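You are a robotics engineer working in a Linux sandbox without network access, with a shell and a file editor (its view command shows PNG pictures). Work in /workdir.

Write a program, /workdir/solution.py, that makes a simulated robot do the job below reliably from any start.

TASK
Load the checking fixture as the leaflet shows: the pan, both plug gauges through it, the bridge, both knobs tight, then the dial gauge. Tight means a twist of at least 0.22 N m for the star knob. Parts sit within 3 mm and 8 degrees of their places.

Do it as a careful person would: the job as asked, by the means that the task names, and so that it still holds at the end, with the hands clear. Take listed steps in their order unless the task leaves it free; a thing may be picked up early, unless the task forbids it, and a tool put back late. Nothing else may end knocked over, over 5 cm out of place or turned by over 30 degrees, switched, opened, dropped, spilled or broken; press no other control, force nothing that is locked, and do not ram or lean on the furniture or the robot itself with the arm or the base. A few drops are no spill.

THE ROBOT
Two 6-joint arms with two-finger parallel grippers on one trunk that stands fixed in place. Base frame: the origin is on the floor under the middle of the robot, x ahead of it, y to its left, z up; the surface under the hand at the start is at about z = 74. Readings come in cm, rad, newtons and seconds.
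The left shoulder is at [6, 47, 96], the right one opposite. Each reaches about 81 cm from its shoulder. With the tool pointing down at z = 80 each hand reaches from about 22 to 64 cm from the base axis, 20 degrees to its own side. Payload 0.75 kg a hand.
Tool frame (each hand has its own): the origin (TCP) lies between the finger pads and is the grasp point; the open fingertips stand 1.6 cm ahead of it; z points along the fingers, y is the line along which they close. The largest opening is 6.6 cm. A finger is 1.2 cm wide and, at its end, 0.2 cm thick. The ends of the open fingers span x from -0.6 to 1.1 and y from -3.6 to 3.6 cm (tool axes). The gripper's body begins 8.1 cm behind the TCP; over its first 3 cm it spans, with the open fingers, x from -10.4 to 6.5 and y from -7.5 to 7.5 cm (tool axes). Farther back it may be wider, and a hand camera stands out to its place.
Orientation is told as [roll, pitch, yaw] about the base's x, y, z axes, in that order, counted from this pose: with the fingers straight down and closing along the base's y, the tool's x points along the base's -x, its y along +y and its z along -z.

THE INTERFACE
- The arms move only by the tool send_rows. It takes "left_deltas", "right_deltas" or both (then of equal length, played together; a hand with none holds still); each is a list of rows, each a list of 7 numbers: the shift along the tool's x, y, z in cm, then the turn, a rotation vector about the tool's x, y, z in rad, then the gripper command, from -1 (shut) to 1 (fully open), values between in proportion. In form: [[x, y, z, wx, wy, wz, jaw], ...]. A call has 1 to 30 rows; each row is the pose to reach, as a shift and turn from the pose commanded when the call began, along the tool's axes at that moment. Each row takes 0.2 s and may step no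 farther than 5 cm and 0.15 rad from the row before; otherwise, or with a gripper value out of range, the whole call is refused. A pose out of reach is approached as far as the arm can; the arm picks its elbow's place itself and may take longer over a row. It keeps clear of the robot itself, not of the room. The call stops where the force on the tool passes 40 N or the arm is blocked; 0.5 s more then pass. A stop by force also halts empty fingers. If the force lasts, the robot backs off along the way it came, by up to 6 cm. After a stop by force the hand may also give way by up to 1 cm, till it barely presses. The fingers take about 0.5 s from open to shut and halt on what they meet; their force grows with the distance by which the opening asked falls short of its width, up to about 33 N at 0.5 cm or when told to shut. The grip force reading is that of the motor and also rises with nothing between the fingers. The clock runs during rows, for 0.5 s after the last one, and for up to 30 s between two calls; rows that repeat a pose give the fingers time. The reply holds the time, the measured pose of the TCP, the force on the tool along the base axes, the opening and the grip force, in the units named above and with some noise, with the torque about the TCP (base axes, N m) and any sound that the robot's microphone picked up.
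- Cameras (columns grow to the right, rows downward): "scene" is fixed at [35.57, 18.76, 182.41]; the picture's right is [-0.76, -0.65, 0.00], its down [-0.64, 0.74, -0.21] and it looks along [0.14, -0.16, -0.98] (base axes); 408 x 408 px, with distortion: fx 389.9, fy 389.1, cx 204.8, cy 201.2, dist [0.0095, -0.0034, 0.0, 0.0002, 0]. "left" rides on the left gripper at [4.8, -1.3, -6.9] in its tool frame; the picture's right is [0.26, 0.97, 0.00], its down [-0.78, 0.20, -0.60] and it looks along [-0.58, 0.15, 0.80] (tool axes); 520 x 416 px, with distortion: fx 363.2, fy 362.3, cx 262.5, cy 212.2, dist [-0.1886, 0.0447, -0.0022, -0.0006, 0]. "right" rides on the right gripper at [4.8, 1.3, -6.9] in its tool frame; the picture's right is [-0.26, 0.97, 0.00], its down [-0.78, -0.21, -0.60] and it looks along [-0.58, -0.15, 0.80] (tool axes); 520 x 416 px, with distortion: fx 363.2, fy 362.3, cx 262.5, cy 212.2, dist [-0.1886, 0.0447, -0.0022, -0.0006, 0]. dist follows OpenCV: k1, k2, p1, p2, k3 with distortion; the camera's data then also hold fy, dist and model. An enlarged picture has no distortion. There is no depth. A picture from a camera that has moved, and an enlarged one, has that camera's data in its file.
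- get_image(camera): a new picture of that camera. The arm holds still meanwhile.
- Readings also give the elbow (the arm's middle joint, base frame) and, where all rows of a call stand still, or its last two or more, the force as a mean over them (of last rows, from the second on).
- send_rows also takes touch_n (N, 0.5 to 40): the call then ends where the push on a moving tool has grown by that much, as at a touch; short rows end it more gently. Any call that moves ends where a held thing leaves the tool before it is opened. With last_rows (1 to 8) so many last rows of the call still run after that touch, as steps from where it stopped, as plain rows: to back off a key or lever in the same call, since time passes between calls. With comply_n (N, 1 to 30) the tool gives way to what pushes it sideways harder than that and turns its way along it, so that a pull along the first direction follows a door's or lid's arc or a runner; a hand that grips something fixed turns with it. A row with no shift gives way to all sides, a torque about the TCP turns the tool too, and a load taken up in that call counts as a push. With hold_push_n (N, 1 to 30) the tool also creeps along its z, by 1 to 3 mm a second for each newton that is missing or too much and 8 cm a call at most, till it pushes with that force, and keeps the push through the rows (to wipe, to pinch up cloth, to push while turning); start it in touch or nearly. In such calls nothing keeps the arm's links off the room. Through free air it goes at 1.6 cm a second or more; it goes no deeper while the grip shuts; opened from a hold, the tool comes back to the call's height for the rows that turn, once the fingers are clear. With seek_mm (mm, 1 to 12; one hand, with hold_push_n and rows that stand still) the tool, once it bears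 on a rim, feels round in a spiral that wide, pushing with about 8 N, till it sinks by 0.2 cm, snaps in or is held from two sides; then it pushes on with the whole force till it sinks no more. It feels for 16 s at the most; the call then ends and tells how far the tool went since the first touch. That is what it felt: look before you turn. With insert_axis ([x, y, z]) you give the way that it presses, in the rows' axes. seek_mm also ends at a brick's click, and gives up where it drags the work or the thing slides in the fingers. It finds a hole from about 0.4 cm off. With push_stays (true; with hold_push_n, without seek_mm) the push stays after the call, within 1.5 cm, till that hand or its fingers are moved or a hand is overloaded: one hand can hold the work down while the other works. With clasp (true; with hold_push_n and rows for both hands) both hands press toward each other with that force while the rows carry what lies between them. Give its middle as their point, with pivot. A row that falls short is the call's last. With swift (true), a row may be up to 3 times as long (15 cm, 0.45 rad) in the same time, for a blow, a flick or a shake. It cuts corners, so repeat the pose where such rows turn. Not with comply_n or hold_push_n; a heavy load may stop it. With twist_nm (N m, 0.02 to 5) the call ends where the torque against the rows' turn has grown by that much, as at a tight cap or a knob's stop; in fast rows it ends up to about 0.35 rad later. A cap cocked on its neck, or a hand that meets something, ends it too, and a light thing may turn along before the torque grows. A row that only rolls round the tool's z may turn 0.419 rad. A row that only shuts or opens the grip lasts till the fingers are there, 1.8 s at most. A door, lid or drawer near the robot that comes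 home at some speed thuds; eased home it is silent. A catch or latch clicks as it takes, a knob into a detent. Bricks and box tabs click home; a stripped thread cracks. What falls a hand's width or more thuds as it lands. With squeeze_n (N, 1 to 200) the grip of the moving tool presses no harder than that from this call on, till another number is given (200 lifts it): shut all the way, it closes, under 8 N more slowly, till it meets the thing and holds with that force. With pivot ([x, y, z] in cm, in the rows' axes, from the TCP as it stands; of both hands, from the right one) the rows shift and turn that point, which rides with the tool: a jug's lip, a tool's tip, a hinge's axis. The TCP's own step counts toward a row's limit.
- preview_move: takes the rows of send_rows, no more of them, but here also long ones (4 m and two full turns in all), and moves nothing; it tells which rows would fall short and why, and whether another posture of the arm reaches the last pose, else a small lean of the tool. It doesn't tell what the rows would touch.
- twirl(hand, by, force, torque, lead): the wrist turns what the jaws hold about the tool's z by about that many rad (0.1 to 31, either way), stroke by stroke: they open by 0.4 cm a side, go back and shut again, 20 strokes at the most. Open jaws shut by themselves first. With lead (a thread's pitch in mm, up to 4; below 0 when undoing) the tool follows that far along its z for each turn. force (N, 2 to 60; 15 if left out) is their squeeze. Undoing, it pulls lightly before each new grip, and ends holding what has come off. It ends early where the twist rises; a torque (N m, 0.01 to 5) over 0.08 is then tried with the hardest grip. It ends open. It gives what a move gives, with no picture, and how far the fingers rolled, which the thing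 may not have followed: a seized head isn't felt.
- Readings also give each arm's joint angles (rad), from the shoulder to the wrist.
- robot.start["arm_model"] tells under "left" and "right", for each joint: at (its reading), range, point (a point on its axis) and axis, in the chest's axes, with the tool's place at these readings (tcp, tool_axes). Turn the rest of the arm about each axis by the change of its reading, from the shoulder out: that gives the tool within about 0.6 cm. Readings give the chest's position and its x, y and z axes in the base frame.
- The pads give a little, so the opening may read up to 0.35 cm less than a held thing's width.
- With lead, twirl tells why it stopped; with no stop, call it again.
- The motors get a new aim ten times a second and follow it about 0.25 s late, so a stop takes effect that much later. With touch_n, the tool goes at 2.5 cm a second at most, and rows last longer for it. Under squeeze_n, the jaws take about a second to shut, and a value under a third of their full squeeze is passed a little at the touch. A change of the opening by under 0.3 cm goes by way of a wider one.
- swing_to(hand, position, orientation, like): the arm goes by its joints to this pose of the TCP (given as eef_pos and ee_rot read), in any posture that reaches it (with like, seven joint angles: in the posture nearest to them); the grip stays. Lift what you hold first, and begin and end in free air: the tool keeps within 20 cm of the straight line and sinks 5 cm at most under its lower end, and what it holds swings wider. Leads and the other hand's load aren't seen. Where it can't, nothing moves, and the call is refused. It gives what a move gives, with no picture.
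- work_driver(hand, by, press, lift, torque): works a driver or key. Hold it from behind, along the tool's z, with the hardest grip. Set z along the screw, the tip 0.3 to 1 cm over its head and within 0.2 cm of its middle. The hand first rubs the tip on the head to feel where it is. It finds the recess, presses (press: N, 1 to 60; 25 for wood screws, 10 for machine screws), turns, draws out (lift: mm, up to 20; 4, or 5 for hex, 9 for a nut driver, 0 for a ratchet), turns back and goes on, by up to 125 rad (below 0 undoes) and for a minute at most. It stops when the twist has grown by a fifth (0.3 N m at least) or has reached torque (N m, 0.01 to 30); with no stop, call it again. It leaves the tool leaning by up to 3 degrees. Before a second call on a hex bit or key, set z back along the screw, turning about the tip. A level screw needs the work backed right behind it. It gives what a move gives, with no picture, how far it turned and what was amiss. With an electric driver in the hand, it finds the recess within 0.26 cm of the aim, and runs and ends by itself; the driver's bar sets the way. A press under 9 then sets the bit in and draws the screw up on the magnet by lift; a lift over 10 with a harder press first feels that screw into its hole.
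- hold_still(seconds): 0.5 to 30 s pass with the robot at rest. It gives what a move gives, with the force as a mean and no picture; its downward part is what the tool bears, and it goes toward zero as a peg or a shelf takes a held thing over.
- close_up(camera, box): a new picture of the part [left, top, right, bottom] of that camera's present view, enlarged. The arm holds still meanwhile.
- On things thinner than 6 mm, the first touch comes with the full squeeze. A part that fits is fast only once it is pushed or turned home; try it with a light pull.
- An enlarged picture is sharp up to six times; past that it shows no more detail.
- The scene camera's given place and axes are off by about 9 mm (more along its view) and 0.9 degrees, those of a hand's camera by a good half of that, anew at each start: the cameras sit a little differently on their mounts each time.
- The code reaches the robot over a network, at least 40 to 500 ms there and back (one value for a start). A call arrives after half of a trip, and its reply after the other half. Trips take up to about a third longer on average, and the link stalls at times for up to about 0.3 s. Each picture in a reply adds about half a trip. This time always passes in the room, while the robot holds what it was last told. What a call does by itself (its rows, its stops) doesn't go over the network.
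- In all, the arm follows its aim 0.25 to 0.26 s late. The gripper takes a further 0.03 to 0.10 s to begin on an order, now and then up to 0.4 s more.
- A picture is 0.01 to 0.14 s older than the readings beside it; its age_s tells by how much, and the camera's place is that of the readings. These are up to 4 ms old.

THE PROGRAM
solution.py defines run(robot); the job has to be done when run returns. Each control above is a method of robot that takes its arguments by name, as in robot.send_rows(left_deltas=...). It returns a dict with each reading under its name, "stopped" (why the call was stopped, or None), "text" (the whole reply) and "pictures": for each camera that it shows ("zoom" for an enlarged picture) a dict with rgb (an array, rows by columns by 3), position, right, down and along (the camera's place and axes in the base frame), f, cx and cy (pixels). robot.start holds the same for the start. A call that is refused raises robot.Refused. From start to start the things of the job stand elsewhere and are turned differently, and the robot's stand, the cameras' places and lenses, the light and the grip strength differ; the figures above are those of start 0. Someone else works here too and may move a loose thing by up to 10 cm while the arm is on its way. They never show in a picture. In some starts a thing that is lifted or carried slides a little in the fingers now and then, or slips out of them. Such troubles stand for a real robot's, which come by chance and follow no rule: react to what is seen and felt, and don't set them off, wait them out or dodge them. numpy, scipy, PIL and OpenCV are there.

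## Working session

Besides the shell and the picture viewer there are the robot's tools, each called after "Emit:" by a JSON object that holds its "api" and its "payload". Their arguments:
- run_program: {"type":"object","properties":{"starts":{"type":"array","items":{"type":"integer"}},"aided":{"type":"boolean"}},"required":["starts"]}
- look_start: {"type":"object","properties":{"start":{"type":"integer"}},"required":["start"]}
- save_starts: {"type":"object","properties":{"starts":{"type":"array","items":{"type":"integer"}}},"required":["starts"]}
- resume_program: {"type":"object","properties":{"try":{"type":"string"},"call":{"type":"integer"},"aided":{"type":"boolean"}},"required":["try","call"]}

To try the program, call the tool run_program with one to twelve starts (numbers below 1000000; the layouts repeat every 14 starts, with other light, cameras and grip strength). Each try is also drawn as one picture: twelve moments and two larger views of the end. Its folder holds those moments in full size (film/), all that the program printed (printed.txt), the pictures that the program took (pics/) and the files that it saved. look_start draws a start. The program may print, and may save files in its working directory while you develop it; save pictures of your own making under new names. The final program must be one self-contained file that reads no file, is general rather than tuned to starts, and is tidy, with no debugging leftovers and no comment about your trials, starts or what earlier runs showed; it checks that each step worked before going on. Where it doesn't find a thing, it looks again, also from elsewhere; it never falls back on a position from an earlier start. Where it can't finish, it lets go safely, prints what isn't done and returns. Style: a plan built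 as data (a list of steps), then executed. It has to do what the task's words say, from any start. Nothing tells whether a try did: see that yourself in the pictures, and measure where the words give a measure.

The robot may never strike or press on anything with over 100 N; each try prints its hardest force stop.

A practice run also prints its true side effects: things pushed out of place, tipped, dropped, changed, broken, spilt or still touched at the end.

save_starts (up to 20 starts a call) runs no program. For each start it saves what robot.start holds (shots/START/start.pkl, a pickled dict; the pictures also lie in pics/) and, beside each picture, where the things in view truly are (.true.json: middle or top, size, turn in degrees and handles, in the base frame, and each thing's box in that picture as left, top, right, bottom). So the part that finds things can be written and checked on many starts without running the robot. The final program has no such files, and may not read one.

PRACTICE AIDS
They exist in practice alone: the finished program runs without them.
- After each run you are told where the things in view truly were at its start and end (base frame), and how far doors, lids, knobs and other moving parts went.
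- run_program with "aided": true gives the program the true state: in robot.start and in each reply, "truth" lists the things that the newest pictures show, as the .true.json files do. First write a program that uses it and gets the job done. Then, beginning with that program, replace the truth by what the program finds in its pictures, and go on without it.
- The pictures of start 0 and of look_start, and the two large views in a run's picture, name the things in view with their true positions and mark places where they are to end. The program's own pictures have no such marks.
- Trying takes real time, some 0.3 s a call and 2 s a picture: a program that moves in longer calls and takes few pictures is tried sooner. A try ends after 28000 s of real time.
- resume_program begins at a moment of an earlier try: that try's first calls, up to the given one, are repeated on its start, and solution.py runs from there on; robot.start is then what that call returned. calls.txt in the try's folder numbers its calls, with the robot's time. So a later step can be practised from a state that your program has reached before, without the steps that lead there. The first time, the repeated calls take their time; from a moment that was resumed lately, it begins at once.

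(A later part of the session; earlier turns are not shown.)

```bash
cd /workdir; cat src/j_job.py; cat dev/hook.py
```

```text
# ---------------------------------------------------------------- the job
class Seat:
    """Where in the fixture a kind of part goes."""

    def __init__(self, kind, at):
        self.kind, self.at = kind, np.array(at)


THREAD = 0.7                        # a knob slips onto its stud until this much of the way is left to screw
LEAD = 0.125 / (2 * np.pi)          # and then sinks this much for each rad
TWIST = 0.28                        # N m that a knob has to hold against, with a margin over what is asked
AMPLE = 0.4                         # N m beyond which it isn't twisted
KNOB_FOOT = BUSH_TOP + 2.8 + BRIDGE_TOP
SEATS = {"pan": Seat(PAN, (0, 0, BUSH_TOP)),
         "round plug": Seat(ROUND_PLUG, (*ROUND_AT, BUSH_TOP + PAN_FLOOR - 1.2)),
         "square plug": Seat(SQUARE_PLUG, (*SQUARE_AT, BUSH_TOP + PAN_FLOOR - 1.2)),
         "bridge": Seat(BRIDGE, (0, 0, BUSH_TOP + 2.8)),
         "left knob": Seat(KNOB, (0, STUD_Y, KNOB_FOOT + THREAD)),
         "right knob": Seat(KNOB, (0, -STUD_Y, KNOB_FOOT + THREAD)),
         "dial": Seat(DIAL, (0, 0, KNOB_FOOT - 3.78))}
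TIPS = np.array([0.0, 0.0, 1.0])    # where a seated part sits between the fingers while they turn it
NOTCH = np.pi / 18                  # between the poses of a turning stroke
NEEDLE = np.radians(-18.6)          # where the leaflet shows the dial's needle pointing, in the fixture's axes


class Job(Handler):
    def __init__(self, robot):
        super().__init__(robot)
        self.seated = {}

    def seat(self, name):
        return self.fixture.pose @ pose(p=SEATS[name].at)

    def loose(self, kinds=LOOSE):
        return [t for t in self.besides(*self.seated.values()) if t.kind in kinds]

    def cost(self, part, name, aside=False):
        route = Route(self, part, self.seat(name), aside)
        route.first()
        return route.total

    def first_seat(self, part):
        return next(name for name, seat in SEATS.items() if seat.kind is part.kind and name not in self.seated)

    def sits(self, part, name):
        """Whether a part, as last seen, is in a seat."""
        seat = self.seat(name)
        return (np.linalg.norm(part.middle - apply(seat, part.shape.centre)) < 0.3
                and min(gap(part.pose, seat @ turn)[1] for turn in HANDLING[part.kind].alike) < 0.13)

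    def move(self, part, name, aside=False):
        """Takes a part one grip farther on its way. Tells whether that put it into its seat."""
        seat, arm = self.seat(name), next((arm for arm in self.arms if arm.held is part), None)
        if arm is None:
            route = Route(self, part, seat, aside)
            choice = route.first()
            arm = self.arms[choice[1]] if choice else self.nearest_arm(part.middle)
            self.inspect(arm, part, arm.joints(route.tool(choice)) if choice else None)
            if self.sits(part, name):
                return True
            route = Route(self, part, seat, aside)
            choice = route.first()
            if choice is None:
                self.make_room(part)
                raise Trouble(f"the {part.kind.name} was hemmed in")
            arm = self.arms[choice[1]]
            self.pick(route, choice)
        return self.put(arm, seat, aside) and self.sits(part, name)

    def make_room(self, part):
        """Takes the nearest loose thing away from a part that can't be gripped, or else slides the part clear."""
        near = {t: room_between([part], [t], 4.0) for t in self.loose() if t is not part}
        for other in sorted(near, key=near.get):
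            if near[other] < 4.0 and np.isfinite(self.cost(other, self.first_seat(other), aside=True)):
                self.move(other, self.first_seat(other), aside=True)
                return
        if not (HANDLING[part.kind].drags and self.drag(part) or self.shove(part)):
            self.forget(part, "can't be taken where it lies")

    def free_hands(self, keep=None):
        """Sets down what the hands hold, except for one kind of part."""
        for arm in self.arms:
            if arm.held and arm.held.kind is not keep:
                self.move(arm.held, self.first_seat(arm.held), aside=True)

    def fetch_early(self):
        """Brings into the open each part that the loaded fixture would put out of easy reach."""
        self.free_hands()
        if self.missing():
            self.survey()
        lying, later = {part: part.local for part in self.loose()}, {}
        for name, seat in SEATS.items():
            costs = {part: self.cost(part, name) for part in self.loose([seat.kind]) if part not in later}
            part = min(costs, key=costs.get)
            later[part], part.local = (name, costs[part]), self.seat(name)
        for part, local in lying.items():
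            part.local = local
        for part, (name, cost) in later.items():
            if cost > 2.5 and self.cost(part, name, aside=True) <= cost - 1.0:
                self.move(part, name, aside=True)

    def seek(self, name):
        """Searches the bench for a part. One that isn't there may have fallen into its seat: it is looked for there."""
        try:
            self.survey([SEATS[name].kind])
        except Trouble as trouble:
            print("Looking in the fixture:", trouble)
            self.things.append(Thing(SEATS[name].kind, self.seat(name)))

    def install(self, name):
        """Takes a part to its seat, in as many grips as that takes, and sees that it sits there."""
        kind = SEATS[name].kind
        self.free_hands(keep=kind)
        for _ in range(6):
            if not self.loose([kind]):
                self.seek(name)
            parts = [arm.held for arm in self.arms if arm.held] or self.loose([kind])
            part = parts[0] if len(parts) == 1 else min(parts, key=lambda p: self.cost(p, name))
            if self.move(part, name):
                self.seated[name] = part
                return
        raise Trouble(f"the {kind.name} gets no nearer to its seat")

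    # turning seated parts
    def stroke(self, part, centre):
        """The longest clockwise turn that a hand can give a part: the arm, its tool's poses, the axis in the tool."""
        options, around = [], spins(72, -72 * NOTCH)
        for arm in self.arms:
            inward = np.cross(unit((centre - arm.shoulder) * [1, 1, 0]), EZ)
            for tip, lean in [(t, 0) for t in range(9)] + [(6, l * i) for l in range(12, 49, 4) for i in SIDES]:
                grip = grip_at(0 * EZ, EY, lean)[:3, :3]
                tools = pose(rot(inward * np.radians(tip)), centre) @ around @ pose(grip, -grip @ TIPS)
                strain, q = arm.strain(tools), arm.joints(tools)
                smooth = np.abs(np.diff(q, axis=0)).max(1) < 0.5
                runs, count = ndimage.label(np.isfinite(strain[1:] + strain[:-1]) & smooth)
                if count:
                    run = np.nonzero(runs == np.bincount(runs)[1:].argmax() + 1)[0][1:]
                    merit = np.log(len(run) + 0.01) - tip / 30 - abs(lean) / 45 - 0.8 * strain[run].max(initial=0)
                    options.append((merit, arm, tools[run], grip.T @ -EZ))
        obstacles = [b for b in self.obstacles() if b not in (part, self.seated["bridge"], self.fixture)]
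        for _, arm, tools, axis in sorted(options, key=lambda o: -o[0]):
            if len(tools) > 3 and all(self.room(arm, q, obstacles, 1.0) >= 1.0 for q in arm.joints(tools[::2])):
                return arm, tools, axis
        raise Trouble(f"no hand has room to turn the {part.kind.name}")

    def come_over(self, arm, tool, opening):
        """Takes the open fingers down round a seated part."""
        self.park(self.other(arm))
        arm.opening = opening
        self.travel(arm, arm.solve(shifted(tool, EZ * 4.0), TIPS, arm.joints(tool)))
        arm.glide(arm.column(tool, TIPS, [3.0, 2.0, 1.0, 0.3]), 0.15)

    def wring(self, arm, axis, span):
        """Twists a gripped knob bit by bit, till that is ample or the fingers would have slid over a lobe.

        Returns the most that it held against. A leaning hand also feels its own skew, so it goes on for longer."""
        most = 0.0
        for aim in arm.spin(axis, TIPS, min(span, 1.25), 0.06):
            went = arm.play([aim])
            most = max(most, arm.twist)
            if not went or most > AMPLE + 0.6 * abs(axis[0]) or arm.width < 2.9:
                break
        return most

    def turn_knob(self, arm, tools, axis, left, tight):
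        """Turns a knob stroke by stroke till what is left of its way is gone, or, if it is to be tight, till it
        holds against the twist stroke after stroke. Returns how much of the way is left, and whether it got done."""
        span, rolls, stiff, held = (len(tools) - 1) * NOTCH, axis[2] > 0.999, False, 0
        gearing = span / np.ptp(arm.joints(tools)[:, 5])
        for _ in range(80):
            arm.settle(shifted(tools[0], EZ * max(left, 0)), TIPS, 0.2)
            arm.set_jaws(0.0)
            if not 2.7 < arm.width < 3.6 or left < -0.4:
                break
            before, gripped, starting = arm.q[5], apply(arm.tool.pose, TIPS), left > THREAD - 0.2
            if starting:        # till the thread has caught, the knob has to be held down on its stud
                arm.urge(arm.raised(arm.q, -0.3), arm.SHOULDER)
            if stiff or left < -0.15:
                stiff = self.wring(arm, axis, span) > TWIST
                held = held + 1 if stiff else 0
            else:
                pace = 0.08 if tight and left < span * LEAD else 0.35 if rolls else 0.11
                turn = min(span, 28 * pace, np.inf if tight else max(left / LEAD, pace))
                stiff = not arm.play(arm.spin(axis, TIPS, turn, pace), twist_nm=TWIST) and "torque" in arm.stop
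            left -= LEAD * gearing * abs(arm.q[5] - before)
            strayed = apply(arm.tool.pose, TIPS) - gripped
            if starting and strayed[2] > 0.3:
                self.press_down(arm, shifted(arm.tool.pose, -strayed), TIPS, THREAD, 0.3)
            arm.rest()
            arm.set_jaws(5.6)
            if not arm.aim_known:
                arm.renew_aim()
            if held == 3 or not tight and left < 0.01:
                return left, True
            if rolls:
                arm.play([arm.aim + np.eye(6)[5] * (arm.joints(tools[0])[5] - arm.q[5])] * 2)
            else:
                path = arm.joints(pose(p=EZ * (max(left, 0) + 0.3)) @ tools)
                arm.glide(path[np.abs(path[:, 5] - arm.q[5]).argmin()::-1], 0.9)
        arm.set_jaws(5.6)
        return left, False

    def way_left(self, arm, name):
        """How far above the bridge a knob is seen to stand on its stud; None if it isn't made out there."""
        knob, bridge = self.seated[name], self.seated["bridge"]
        bridge.local = self.seat("bridge")
        views, scene, found = self.anchor(self.close_looks(arm, knob), bridge), self.besides(knob), []
        for drop, turn in product(np.linspace(0, THREAD, 3), spins(3, np.pi / 3)):
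            twin = Thing(KNOB, shifted(self.seat(name), -EZ * drop) @ turn)
            found.append((refine(twin, views, scene, levels=(2.2, 7), doubt=0.3) if views else 0.0, twin))
        score, twin = best_of(found)
        off = twin.middle - apply(self.seat(name), twin.shape.centre)
        return off[2] + THREAD if score > SEEN and np.hypot(*off[:2]) < 0.4 else None

    def screw(self, name, tight):
        """Runs a knob down its stud as far as the bridge, and perhaps on till it is tight."""
        if name not in self.seated:
            self.install(name)
        knob, down = self.seated[name], shifted(self.seat(name), -EZ * THREAD)
        left = knob.pose[2, 3] - down[2, 3]
        left = THREAD if left > THREAD - 0.2 else max(left, 0.0)
        arm, tools, axis = self.stroke(knob, down[:3, 3] + EZ * (1.45 + left))
        self.come_over(arm, tools[0], 5.6)
        left, done = self.turn_knob(arm, pose(p=-EZ * left) @ tools, axis, left, tight)
        knob.local = shifted(down, EZ * max(left, 0))
        self.rise(arm, 4.0)
        seen = self.way_left(arm, name)
        if seen is None and not done:
            del self.seated[name]
            self.forget(knob, "is off its stud")
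        left = left if seen is None else seen
        if left > 0.06:
            knob.local = shifted(down, EZ * left)
            raise Trouble(f"the {name} isn't down on the bridge yet")
        if not done:
            raise Trouble(f"the {name} still turns")

    def needle_off(self, arm):
        """How far the dial has to be turned clockwise for its red needle to point as in the leaflet."""
        face, bridge = self.seat("dial") @ pose(rot(EZ * NEEDLE), 6.0 * EZ), self.seated["bridge"]
        for view in self.anchor(self.close_looks(arm, self.seated["dial"]), bridge):
            spots = apply(inv(face), view.on_level(view.pixels(), face[2, 3])) @ [1, 1j, 0]
            inside = np.abs(spots) < 1.6
            needle = spots[inside][np.argsort(-view.chroma[inside].sum(1))[:inside.sum() // 50]]
            if len(needle) > 20:
                line = np.sqrt(np.mean((needle - needle.mean()) ** 2))
                middle = needle.mean() * abs(line) / line
                if abs(line) > 0.97 * needle.std() and abs(middle.real) > 0.2 and abs(middle.imag) < 0.3:
                    return np.angle(line * middle.real)
        raise Trouble("the dial's needle doesn't show")

    def turn_dial(self):
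        """Turns the dial gauge in its hole till it stands as in the leaflet."""
        if "dial" not in self.seated:
            self.install("dial")
        dial, seat = self.seated["dial"], self.seat("dial")
        arm, tools, axis = self.stroke(dial, apply(seat, 5.2 * EZ))
        span = (len(tools) - 1) * NOTCH
        for _ in range(8):
            turn = np.clip(self.needle_off(arm), -span, span)
            if abs(turn) < 0.05:
                return
            start = tools[round((span - turn) / 2 / NOTCH)]
            self.come_over(arm, start, OPEN)
            arm.settle(start, TIPS, 0.2)
            arm.set_jaws(0.0)
            if abs(arm.width - 4.1) < 0.4:
                arm.play(arm.spin(axis, TIPS, turn, 0.08))
            arm.rest()
            arm.set_jaws(OPEN)
            self.rise(arm, 4.0)
            self.locate(self.seated.pop("dial"), seat, [arm, None])
            if not self.sits(dial, "dial"):
                raise Trouble("the dial gauge has left its seat")
            self.seated["dial"] = dial
        raise Trouble("the dial gauge doesn't turn to its place")

    # the end
    def withdraw(self):
        """Takes the hands away. What one still holds is first lowered till it bears on something."""
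        for arm in self.arms:
            if arm.held:
                self.press_down(arm, shifted(arm.tool.pose, EZ * (TABLE - arm.held.lowest)), PAD, 0.0, 1.0)
                self.release(arm, arm.width + 2.0)
        for arm in self.arms:
            self.park(arm)

    def look_over(self):
        """Takes the hands away, and sees that every part that shows from overhead is still in its seat."""
        self.withdraw()
        view = self.look(None, self.fixture.middle, 30.0)
        for name, part in self.seated.items():
            edges = Edges(view, part, self.things, 3.0)
            if len(edges.uv) > 12:
                edges.search(4)
                if edges.match(3.0)[2].mean() < SEEN - 0.1:
                    raise Trouble(f"the {name} isn't seen in its seat")

    def recover(self):
        """After a trouble: a part that has left the fingers has to be found anew, first in a seat right below."""
        for arm in self.arms:
            if arm.held:
                arm.rest()
            if arm.held and arm.width < EMPTY:
                part, arm.held = arm.held, None
                part.attach(None)
                fall = (self.seat(self.first_seat(part)) - part.pose)[:3, 3]
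                part.local = shifted(part.local, fall)
                if np.hypot(*fall[:2]) > 1.0:
                    self.things.remove(part)

    def attempt(self, action, *args, tries=14):
        """Does a step, taking it up again after each trouble. Tells whether it got done."""
        for _ in range(tries):
            try:
                self.recover()
                action(self, *args)
                return True
            except (Trouble, self.robot.Refused, ValueError) as trouble:
                print("Trying again:", trouble)
        return False


PLAN = [
    ("find the fixture", Job.find_fixture),
    ("calibrate the left arm", Job.calibrate, "left"),
    ("calibrate the right arm", Job.calibrate, "right"),
    ("get all parts within reach", Job.fetch_early),
    ("seat the pan", Job.install, "pan"),
    ("put the round plug gauge through the pan", Job.install, "round plug"),
    ("put the square plug gauge through the pan", Job.install, "square plug"),
    ("lay the bridge over the studs", Job.install, "bridge"),
    ("put the left knob on its stud", Job.install, "left knob"),
    ("run the left knob down", Job.screw, "left knob", False),
    ("put the right knob on its stud", Job.install, "right knob"),
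    ("tighten the right knob", Job.screw, "right knob", True),
    ("tighten the left knob", Job.screw, "left knob", True),
    ("stand the dial gauge in the bridge", Job.install, "dial"),
    ("turn the dial as the leaflet shows it", Job.turn_dial),
    ("check the loaded fixture", Job.look_over),
]


def run(robot):
    job = Job(robot)
    for number, (_, action, *args) in enumerate(PLAN):
        if not job.attempt(action, *args):
            job.attempt(Job.free_hands, tries=3)
            job.attempt(Job.withdraw, tries=2)
            print("Not done:", "; ".join(step[0] for step in PLAN[number:]))
            return
    print("The fixture is loaded.")


# ================= dev hooks (not part of the final program)
import pickle, time, os, io, glob, traceback, sys
np.set_printoptions(precision=2, suppress=True, linewidth=200)
cv2.setNumThreads(1)
G = globals()
class Spy:
    def __init__(s, robot):
        s._r, s.start, s.Refused, s.n, s.t = robot, robot.start, robot.Refused, 0, robot.start.get('time_s', 0)
        s.calls = open('calls_dev.txt', 'w', buffering=1); s.last = robot.start
    def __getattr__(s, name):
        f = getattr(s._r, name)
        def g(**kw):
            s.n += 1
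            r = f(**kw)
            if 'time_s' in r and 'left_eef_pos' in r:
                s.t = r['time_s']; s.last = r
                h = kw.get('hand') or ('left' if 'left_deltas' in kw else 'right')
                s.calls.write(f"{s.n} {s.t} {name} {h} n{len(kw.get(h+'_deltas',[]))} p{r[h+'_eef_pos']} F{r[h+'_wrist_force']} T{r[h+'_wrist_torque']} w{r[h+'_gripper_width']} g{r[h+'_grip_force']} q{r[h+'_joint angles']}\n")
                extra = [l for l in r['text'].split('\n') if not l.startswith(('time_s', 'left_', 'right_', 'chest', 'left joints allow', 'right joints allow', 'stops so far', 'stopped in'))]
                if extra or r['stopped'] and 'torque grew' not in r['stopped']: log('  !', name, r['stopped'], extra)
            return r
        return g
SPY = None; LOGF = None; PIC = [0]
def log(*a):
    print(f'[{SPY.n} {SPY.t:.0f}s]', *a, file=LOGF)
def overlay(view, bodies, scene):
    im = (255 * (view.rgb / 255.) ** .75).astype(np.uint8)
    for b in bodies:
        e = Edges(view, b, scene)
        if not len(e.uv): continue
        e.search(4); w = e.match(2.0)[2]
        for p, k in zip(e.uv, w):
            cv2.circle(im, tuple(np.round(p * 16).astype(int).tolist()), 14, (0, 255, 255) if k > .3 else (255, 0, 0), -1, cv2.LINE_AA, 4)
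    out = np.zeros((416, im.shape[1], 3), np.uint8); out[:im.shape[0]] = im[:416]
    return out
def shot(tag, views, bodies, scene):
    os.makedirs('dbg', exist_ok=True)
    cv2.imwrite(f'dbg/{SPY.n:04d}_{tag}.jpg', np.hstack([overlay(v, bodies, scene) for v in views])[:, :, ::-1], [1, 90])
class P(pickle.Pickler):
    def persistent_id(s, o):
        if isinstance(o, Spy): return 'SPY'
        return NAMES.get(id(o))
class U(pickle.Unpickler):
    def persistent_load(s, n): return eval(n, G)
    def load(s):
        r = super().load(); c = r[0]
        if not hasattr(c, 'stand'): c.stand = Thing(STAND); c.place_stand(0.0); c.things.insert(0, c.stand)
        return r
NAMES = {}
for _k, _v in list(G.items()):
    if isinstance(_v, (Shape, Kind)) or (isinstance(_v, type) and _v.__module__ == Body.__module__ and _k[0] != '_'):
        NAMES[id(_v)] = _k
        if isinstance(_v, Kind): NAMES[id(_v.shape)] = _k + '.shape'
for _k in SIDES: NAMES[id(FINGERS[_k])] = f'FINGERS[{_k}]'
View.__getstate__ = lambda s: (cv2.imencode('.jpg', s.rgb, [1, 97, cv2.IMWRITE_JPEG_SAMPLING_FACTOR, cv2.IMWRITE_JPEG_SAMPLING_FACTOR_444])[1], s.f, s.centre, s.camera, s.tint, s.arms)
View.__setstate__ = lambda s, st: View.__init__(s, st[0] if st[0].ndim == 3 else cv2.imdecode(st[0], 1), *st[1:])
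def dump(name, obj):
    os.makedirs('dbg', exist_ok=True)
    with open(f'dbg/{name}.pkl', 'wb') as f: P(f).dump(obj)
def key_of(r): return '_'.join(f'{x:.0f}' for x in (r['time_s'], *r['left_eef_pos'], *r['right_eef_pos']))
def checkpoint(cell, tag):
    cell.arms[0].rest()
    dump(f'ck_{SPY.n:04d}', (cell, SPY.n, {k: SPY.last[k] for k in ('time_s', 'left_eef_pos', 'right_eef_pos')}))
    log('CHECKPOINT', tag)
def restore():
    path = open('/workdir/dev/resume.txt').read().strip()
    cell, SPY.n, _ = U(open(path, 'rb')).load()
    if not isinstance(SPY.n, int): SPY.n = int(os.path.basename(path)[:4])
    else: log('resumed', _, {k: SPY.start[k] for k in _})
    return cell
def desc(b):
    t = b.pose
    return f'{b.kind.name[:6]} {b.middle} tilt {np.degrees(np.arccos(np.clip(t[2,2],-1,1))):.1f}'
def tw(t):
    x = twist(t); return f'{x[:3]*10}mm {np.degrees(x[3:])}deg'
def after(cls, name):
    def deco(h):
        f = getattr(cls, name)
        def g(self, *a, **k):
            it = h(self, *a, **k); next(it)
            try: r = f(self, *a, **k)
            except Trouble:
                LAST['draw'] = False
                if name in ('inspect', 'check_unmoved'): shot('FAIL' + name, LOOKS[-2:], [a[1]], self.things); log('fail', name, desc(a[1]), LAST.get('score'))
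                raise
            try: it.send(r)
            except StopIteration: pass
            return r
        setattr(cls, name, g)
    return deco
@after(Cell, 'find')
def _(c, kind, ov, arm=None):
    r = yield
    log('find', kind.name, desc(c.things[-1]) if r else 'NONE')
@after(Cell, 'sight')
def _(c, arm, rough):
    r = yield
    if not r: log('sight failed', arm.name)
@after(Cell, 'calibrate')
def _(c, hand):
    yield
    arm = c.arms[HANDS.index(hand)]
    res = np.array([twist(inv(seen) @ (arm.mount if q is None else arm.tool_at(q + arm.offsets) @ arm.mount)) for q, seen, w in arm.sightings])
    chi = [float(np.square(w @ r).sum().round()) * (-1 if q is None else 1) for r, (q, _, w) in zip(res, arm.sightings)]
    e = arm.errors; log('calibrated', arm.name, 'base', e[:3], np.degrees(e[3:6]), 'off', np.degrees(e[6:12]), 'mount', e[12:15], np.degrees(e[15:]), 'chi', chi)
@after(Handler, 'inspect')
def _(c, arm, part, toward=None):
    b = part.middle
    yield
    views = LOOKS[-2:]
    log('inspect', arm.name, desc(part), 'moved', part.middle - b, f'low {part.lowest - TABLE:.2f} score {agreement(views, part, c.things):.2f}')
    shot('inspect', views, [part], c.things)
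@after(Route, 'first')
def _(r):
    yield
    def d(x):
        T = r.tool(x); g = r.grips[x[3]]
        return f'{HANDS[x[1]][0]}@{x[0] if x[0] < r.source else "s" + str(x[0] - r.source)}({T[0,3]:.0f},{T[1,3]:.0f}) lean{np.degrees(np.arccos(np.clip(-T[2,2],-1,1))):.0f} a{np.degrees(np.arccos(np.clip(-g[2,2],-1,1))):.0f} o{r.openings[x]-r.widths[x[3]]:.1f} c{r.costs[x]:.1f}'
    log('route', r.part.kind.name[:6], f'{r.total:.1f}', ' > '.join(map(d, r.easiest()[1])))
@after(Handler, 'pick')
def _(c, route, choice):
    yield
    log('picked', route.part.kind.name, 'width', c.arms[choice[1]].width, 'of', route.widths[choice[3]])
LOOKS = []; LAST = {}
@after(Handler, 'check_unmoved')
def _(*a):
    yield
@after(Cell, 'look')
def _(c, *a, **k):
    v = yield
    LOOKS.append(v); del LOOKS[:-3]
    if LAST.get('keep'):
        f = io.BytesIO(); P(f).dump((c, LOOKS, LAST['keep'][-1])); LAST['state'] = f.getvalue()
def keeper(name):
    f = getattr(Handler, name)
    def g(c, *a):
        LAST.setdefault('keep', []).append(a); LAST['state'] = None
        try: return f(c, *a)
        finally:
            LAST['keep'].pop()
            if LAST['state'] and LOGF is not sys.stdout: os.makedirs('dbg', exist_ok=True); open(f'dbg/{SPY.n:04d}_{name}.pkl', 'wb').write(LAST['state'])
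            LAST['state'] = None
    setattr(Handler, name, g)
for _n in ('gauge_grip', 'locate', 'inspect', 'check_unmoved'): keeper(_n)
_agreement = agreement
def agreement(views, body, scene):
    s = _agreement(views, body, scene); LAST['score'] = s
    if LAST.get('draw'): LAST['im'] = [overlay(v, [body], scene) for v in views]
    return s
def save(tag, ims):
    os.makedirs('dbg', exist_ok=True); cv2.imwrite(f'dbg/{SPY.n:04d}_{tag}.jpg', np.hstack(ims)[:, :, ::-1], [1, 90])
@after(Handler, 'gauge_grip')
def _(c, arm, watcher):
    part = arm.held; b = inv(arm.grip.pose) @ part.pose; LAST['draw'] = True
    ok = yield
    LAST['draw'] = False
    log('gauge', 'W' if watcher else 'S', desc(part), f"score {LAST['score']:.2f}", 'change', tw(inv(arm.grip.pose) @ part.pose @ inv(b)) if ok else 'REJECTED')
    save('gauge', LAST['im'])
@after(Handler, 'locate')
def _(c, part, target, cams):
    b = part.middle
    yield
    log('located', desc(part), 'in fixture', apply(inv(c.fixture.pose), part.pose[:3, 3]), 'moved', part.middle - b, f"score {LAST['score']:.2f}")
    shot('locate', LOOKS[-len(cams):], [part], c.things)
@after(Arm, 'settle')
def _(arm, goal, point, within=0):
    n = SPY.n
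    yield
    log('settle', SPY.n - n, (apply(arm.tool.pose, point) - apply(goal, point)) * 10)
SCREW = []
@after(Job, 'screw')
def _(c, name, tight):
    SCREW[:] = [c, name]
    yield
    SCREW.clear()
@after(Job, 'way_left')
def _(c, arm, name):
    r = yield
    k = c.seated[name]
    log('way_left', name, r, 'reckoned', k.pose[2, 3] - c.seat(name)[2, 3] + THREAD); shot('wayleft', LOOKS[-2:], [k], c.things); dump(f'{SPY.n:04d}_wayleft', (c, LOOKS, (arm, name)))
@after(Job, 'turn_knob')
def _(c, arm, tools, axis, left, tight):
    TURNS[:] = ['']
    r = yield
    log('turned', r, TURNS.pop())
TURNS = []
@after(Job, 'look_over')
def _(c):
    yield
    shot('over', LOOKS[-1:], list(c.seated.values()), c.things); dump('over', (c, LOOKS))
@after(Arm, 'play')
def _(arm, aims, **k):
    q0, w0 = arm.q, arm.width
    r = yield
    if TURNS and 'twist_nm' in k:
        TURNS[0] += f" {np.degrees(abs(arm.q[5] - q0[5])):.0f}:{arm.twist * 100:.0f}{'T' if 'torque' in arm.stop else 'X' if arm.stop else ''}" + (f'(w{arm.width})' if arm.width < 3 else '')
@after(Job, 'stroke')
def _(c, part, centre):
    arm, tools, axis = yield
    log('stroke', arm.name, (len(tools) - 1) * 10, axis, 'lean', np.degrees(np.arccos(-tools[[0, len(tools) // 2, -1], 2, 2])))
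@after(Job, 'sits')
def _(c, part, name, lower=0.0):
    r = yield
    d = part.middle - apply(c.seat(name), part.shape.centre) + EZ * lower
    if np.linalg.norm(d) < 3: log('sits', name, r, d * 10)
_print = print
def print(*a, **k):
    if 'file' in k or LOGF is None or LOGF is sys.stdout: return _print(*a, **k)
    log('PRINT', *a)
@after(Arm, 'trim')
def _(arm, goal, point, within, lever=1.0):
    n = SPY.n
    yield
    q = arm.q.copy(); q[1] = arm.solve(goal, point, lever=lever)[1]; t = arm.tool_at(q)
    log('trim', SPY.n - n, 'calls; miss', (apply(t, point) - apply(goal, point)) * 10, np.degrees(rotvec(t[:3, :3] @ goal[:3, :3].T)), f'above {(apply(arm.tool.pose, point) - apply(goal, point))[2]:.2f}')
@after(Handler, 'press_down')
def _(c, arm, goal, point, entry, lever):
    n = SPY.n; PRESS[:] = [goal, point]
    r = yield
    PRESS.clear(); log('press', SPY.n - n, f'calls; above {r:.2f} off', (apply(arm.tool.pose, point) - apply(goal, point)) * 10, np.degrees(rotvec(arm.tool.pose[:3, :3] @ goal[:3, :3].T)), 'F', SPY.last[arm.name + '_wrist_force'])
@after(Arm, 'follow')
def _(arm, path):
    q0 = arm.q
    yield
    SPY.calls.write(f'     moved {np.degrees(path[-1] - q0)} miss {np.degrees(arm.q - path[-1])} lag {np.degrees(arm.reading - arm.aim)}\n')
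PRESS = []
@after(Arm, 'urge')
def _(arm, q, moving):
    q0 = arm.q
    yield
    SPY.calls.write(f'     urged {np.degrees(q - q0)} went {np.degrees(arm.q - q0)} lag {np.degrees(arm.reading - arm.aim)}\n')
    if PRESS:
        goal, point = PRESS
        SPY.calls.write(f"     P {SPY.n} {(apply(arm.tool.pose, point) - apply(goal, point)) * 10} {np.degrees(rotvec(arm.tool.pose[:3, :3] @ goal[:3, :3].T))} Fz {SPY.last[arm.name + '_wrist_force'][2]}\n")
def truth(name):
    return [(t['centre'], t['yaw'], t['tilt']) + tuple((k, v) for k, v in t.items() if k not in ('name', 'centre', 'yaw', 'tilt', 'size', 'box', 'foot_top_z')) for t in SPY.last.get('truth', []) if name in t['name']]
def start_dev(robot):
    global SPY, LOGF
    SPY = Spy(robot); LOGF = open('log.txt', 'w', buffering=1)
    return SPY
@after(Job, 'wring')
def _(c, arm, axis, span):
    q0 = arm.q; WR[:] = [[]]
    r = yield
    w = WR.pop()
    if TURNS: TURNS[0] += f" W{np.degrees(abs(arm.q[5] - q0[5])):.0f}:{r * 100:.0f}" + (f'(w{arm.width})' if arm.width < 3 else '')
    log('wring', ' '.join(w))
WR = []
@after(Arm, 'play')
def _(arm, aims, **k):
    r = yield
    if WR: WR[0].append(f'{arm.twist * 100:.0f}/{arm.width * 100 - 300:.0f}')

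@after(Job, 'needle_off')
def _(c, arm):
    r = yield
    log('needle', np.degrees(r), truth('dial')); shot('needle', LOOKS[-2:], [c.seated['dial']], c.things); dump(f'{SPY.n:04d}_needle', (c, LOOKS))
```

```bash
cd /workdir; cat src/d_vision.py
```

```text
# ---------------------------------------------------------------- fitting models to pictures
# Paint as (log red/green, log blue/green): its hue, the spread of that, and its least strength.
PAINT = {"blue": ((-0.39, 0.31), 0.45, 0.26), "green": ((-0.66, -0.4), 0.45, 0.22),
         "yellow": ((0.17, -1.0), 0.3, 0.45), "orange": ((0.62, -0.95), 0.3, 0.62),
         "wood": ((0.24, -0.36), 0.4, 0.18), "brass": ((0.28, -1.0), 0.5, 0.2)}
DARKNESS = np.array([{"hole": 2, "black": 1, "finger": 1, "white": -1, "rim": -1}.get(m, 0) for m in MATERIALS])


def step_up(x, at, width):
    return 0.5 + 0.5 * np.tanh((x - at) / width)


class View:
    """An undistorted picture, the body of the camera that took it, and the arms' bodies as they then stood."""

    def __init__(self, rgb, f, centre, camera, tint=(0.0, 0.0), arms=()):
        self.rgb, self.f, self.centre = rgb, f, np.array(centre, float)
        self.camera, self.tint, self.arms = camera, tint, list(arms)
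        self.size = np.array(rgb.shape[1::-1])
        self.smooth = cv2.GaussianBlur(rgb.astype(np.float32), (0, 0), 0.8)
        log = np.log(self.smooth + 10)
        self.light = np.log(self.smooth.mean(2) + 10)
        self.chroma = np.dstack([log[..., 0] - log[..., 1], log[..., 2] - log[..., 1]]) - np.float32(tint)
        strength = np.hypot(self.chroma[..., 0], self.chroma[..., 1])
        hue = np.arctan2(self.chroma[..., 1], self.chroma[..., 0])
        self.like = np.ones((len(MATERIALS),) + hue.shape, np.float32)
        for name, ((u, v), spread, least) in PAINT.items():
            off = np.abs(wrap(hue - float(np.arctan2(v, u))))
            self.like[MAT[name]] = step_up(strength, least, least / 3) * step_up(-off, -spread, spread / 3)
        self.smaller = {}

    def shrunk(self, by):
        if by == 1:
            return self
        if by not in self.smaller:
            w, h = self.size // by
            rgb = cv2.resize(self.rgb[:h * by, :w * by], (w, h), interpolation=cv2.INTER_AREA)
            self.smaller[by] = View(rgb, self.f / by, (self.centre + 0.5) / by - 0.5, self.camera, self.tint, self.arms)
        return self.smaller[by]

    def scale(self, point):
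        """Pixels to the cm at a point."""
        return self.f / np.linalg.norm(point - self.eye)

    def at_grain(self, grain, point):
        return self.shrunk(max(1, round(self.scale(point) / grain)))

    def pixels(self):
        return np.stack(np.meshgrid(np.arange(self.size[0]), np.arange(self.size[1])), -1)

    @property
    def eye(self):
        return self.camera.pose[:3, 3]

    def project(self, pts):
        p = apply(inv(self.camera.pose), pts)
        return self.centre + self.f * p[..., :2] / np.maximum(p[..., 2:], 1e-3)

    def rays(self, uv):
        d = (np.asarray(uv, float) - self.centre) / self.f
        return unit(np.concatenate([d, np.ones_like(d[..., :1])], -1)) @ self.camera.pose[:3, :3].T

    def on_level(self, uv, z):
        d = self.rays(uv)
        return self.eye + d * ((z - self.eye[2]) / d[..., 2:])

    def inside(self, uv, margin=0):
        return ((uv >= margin) & (uv <= self.size - 1 - margin)).all(-1)

    def border(self, a, b, mat_a, mat_b):
        """How well (0 to 1) pixels a and b look like two sides of a border between these materials."""
        def index(uv):
            uv = np.rint(uv).astype(np.int32)
            return np.clip(uv[..., 1], 0, self.size[1] - 1) * self.size[0] + np.clip(uv[..., 0], 0, self.size[0] - 1)
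        a, b = index(a), index(b)
        light, chroma, like = self.light.ravel(), self.chroma.view(np.complex64).ravel(), self.like.ravel()
        mat_a, mat_b = mat_a[:, None], mat_b[:, None]
        lighter = light[a] - light[b]
        contrast = lighter ** 2 + np.abs(chroma[a] - chroma[b]) ** 2
        score = contrast / (contrast + 0.03)
        order = np.sign(DARKNESS[mat_b] - DARKNESS[mat_a]).astype(np.float32)
        score *= np.clip(1 + 6 * order * lighter, 0.1, 1)
        for own, other, mat, beside in ((a, b, mat_a, mat_b), (b, a, mat_b, mat_a)):
            score *= 0.15 + 0.85 * like[mat * light.size + own]
            exclusive = (mat >= MAT["blue"]) & (beside != MAT["hole"]) & (beside != MAT["any"])
            exclusive &= (mat != MAT["wood"]) | (beside != MAT["steel"])
            score *= 1 - np.float32(0.6) * exclusive * like[mat * light.size + other]
        return score


class Edges:
    """The borders between materials that a body should show in a view."""

    def __init__(self, view, body, scene, side=2.0):
        t, eye = body.pose, view.eye
        local, tangents = body.shape.outline(apply(inv(t), eye))
        pts = apply(t, local)
        uv = view.project(pts)
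        keep = view.inside(uv, 3)
        local, pts, uv = local[keep], pts[keep], uv[keep]
        along = unit(view.project(pts + 0.01 * tangents[keep] @ t[:3, :3].T) - uv)
        normal = along[:, ::-1] * [1, -1]
        bodies = [body] + [b for b in scene + view.arms if b is not body]
        rays = view.rays(np.vstack([uv, uv - side * normal, uv + side * normal,
                                    uv - 0.1 * normal, uv + 0.1 * normal]))
        depth, material, _ = (x.reshape(5, -1) for x in cast(bodies, eye, rays))
        keep = (depth[0] > np.linalg.norm(pts - eye, axis=1) - 0.04) & (material[1] != material[2])
        keep &= ((material[3:] == material[1:3]) | (material[3:] == MAT["rim"])).all(0)
        keep &= (DARKNESS[material[1]] != 1) | (DARKNESS[material[2]] != 1)
        keep = np.nonzero(keep)[0]
        cells = np.floor(uv[keep] / max(1.0, 0.8 * body.shape.step * view.scale(body.middle))) @ [1, 4096]
        keep = keep[np.sort(np.unique(cells, return_index=True)[1])]
        self.view, self.body, self.side = view, body, side
        self.local, self.uv, self.normal = local[keep], uv[keep], normal[keep]
        self.mat_a, self.mat_b = material[1, keep], material[2, keep]

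    def scores(self, shifts, pick=slice(None)):
        """Border scores of the points, moved by shifts (pixels)."""
        uv, d = self.uv[pick, None] + shifts, self.side * self.normal[pick, None]
        return self.view.border(uv - d, uv + d, self.mat_a[pick], self.mat_b[pick])

    def search(self, reach):
        """Finds the likeliest three borders along each point's normal."""
        s = np.arange(-reach - 2, reach + 3)
        shifts = s[None, :, None] * self.normal[:, None]
        along = (self.normal[:, ::-1] * [1, -1])[:, None]
        colour = sum(cv2.remap(self.view.smooth, (self.uv[:, None] + shifts + k * along).astype(np.float32), None,
                               cv2.INTER_LINEAR, borderMode=cv2.BORDER_REPLICATE) for k in (-1.5, 0, 1.5))
        slope = np.linalg.norm(colour[:, 2:] - colour[:, :-2], axis=2)
        before, here, after = slope[:, :-2], slope[:, 1:-1], slope[:, 2:]
        score = self.scores(shifts[:, 2:-2]) * ((here >= before) & (here > after))
        place = s[2:-2] + np.clip(0.5 * (after - before) / (2 * here - before - after + 1e-6), -0.5, 0.5)
        best = np.argsort(-score, axis=1)[:, :3]
        self.score, self.place = np.take_along_axis(score, best, 1), np.take_along_axis(place, best, 1)

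    def match(self, spread):
        """Offset (pixels) to the best border near each point as things now stand, and its weight."""
        pts = apply(self.body.pose, self.local)
        off = self.place - ((self.view.project(pts) - self.uv) * self.normal).sum(1)[:, None]
        self.noise = np.hypot(0.5, 0.012 * self.view.f / np.linalg.norm(pts - self.view.eye, axis=1))
        weight = self.score / (1 + (off / np.maximum(spread, 2.5 * self.noise)[:, None]) ** 2) ** 2
        best = weight.argmax(1)[:, None]
        return pts, np.take_along_axis(off, best, 1)[:, 0], np.take_along_axis(weight, best, 1)[:, 0]


def agreement(views, body, scene):
    """Share of a body's expected borders that the views show, in the direction where they show least."""
    shown, expected = np.zeros((2, 2)), 4 * np.eye(2)
    for view in views:
        edges = Edges(view, body, scene)
        if len(edges.uv):
            edges.search(4)
            shown += edges.normal.T @ (edges.normal * edges.match(2.0)[2][:, None])
            expected += edges.normal.T @ edges.normal
    return float(np.linalg.eigvals(np.linalg.solve(expected, shown)).real.min())


def slide(view, bodies, scene, reach, most=250):
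    """The shift in the picture (up to reach pixels) that suits the bodies' borders best, and its score."""
    shifts = np.mgrid[-reach:reach + 1, -reach:reach + 1].reshape(2, -1).T
    sets = [Edges(view, body, scene, 1.3) for body in bodies]
    count = sum(len(e.uv) for e in sets)
    if count < 6:
        return np.zeros(2), 0.0
    score = np.vstack([e.scores(shifts[None], slice(None, None, 1 + count // most)) for e in sets]).mean(0)
    return shifts[score.argmax()].astype(float), float(score.max())


def fit(pairs, scene, free, reaches=(10, 5, 3)):
    """Moves the free bodies until the (view, body) pairs agree with the pictures.

    free maps a body to how far it may be off: three shifts and three turns along its own axes.
    Returns what the pictures alone tell about those numbers (an information matrix)."""
    slot = {body: 6 * i for i, body in enumerate(free)}
    origin = {body: body.local.copy() for body in free}
    stiffness = 1 / np.concatenate([np.asarray(s, float) for s in free.values()]) ** 2
    told = np.zeros((len(stiffness),) * 2)
    for reach in reaches:
        sets = [e for e in (Edges(view, body, scene) for view, body in pairs) if len(e.uv)]
        for edges in sets:
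            edges.search(reach)
        for spread in reach * np.array([1.0, 0.7, 0.5, 0.35, 0.3]):
            told, pull = np.zeros_like(told), np.zeros(len(told))
            for edges in sets:
                pts, off, weight = edges.match(spread)
                cam = edges.view.camera.pose
                p = apply(inv(cam), pts)
                g = np.column_stack([edges.normal, -(edges.normal * p[:, :2]).sum(1) / p[:, 2]])
                g = (g * edges.view.f / p[:, 2:]) @ cam[:3, :3].T
                jac = np.zeros((len(pts), len(told)))
                for sign, line in ((1, edges.body.lineage()), (-1, edges.view.camera.lineage())):
                    for body in line:
                        if body in slot:
                            t = body.pose
                            rows = np.hstack([g @ t[:3, :3], np.cross(pts - t[:3, 3], g) @ t[:3, :3]])
                            jac[:, slot[body]:slot[body] + 6] += sign * rows
                weight = weight ** 1.5 / (2 * edges.noise) ** 2
                told += jac.T @ (jac * weight[:, None])
                pull += jac.T @ (off * weight)
            moved = np.concatenate([twist(inv(origin[body]) @ body.local) for body in free])
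            step = np.linalg.solve(told + np.diag(stiffness), pull - stiffness * moved)
            for body, i in slot.items():
                body.local = body.local @ pose(rot(step[i + 3:i + 6]), step[i:i + 3])
    return told
```

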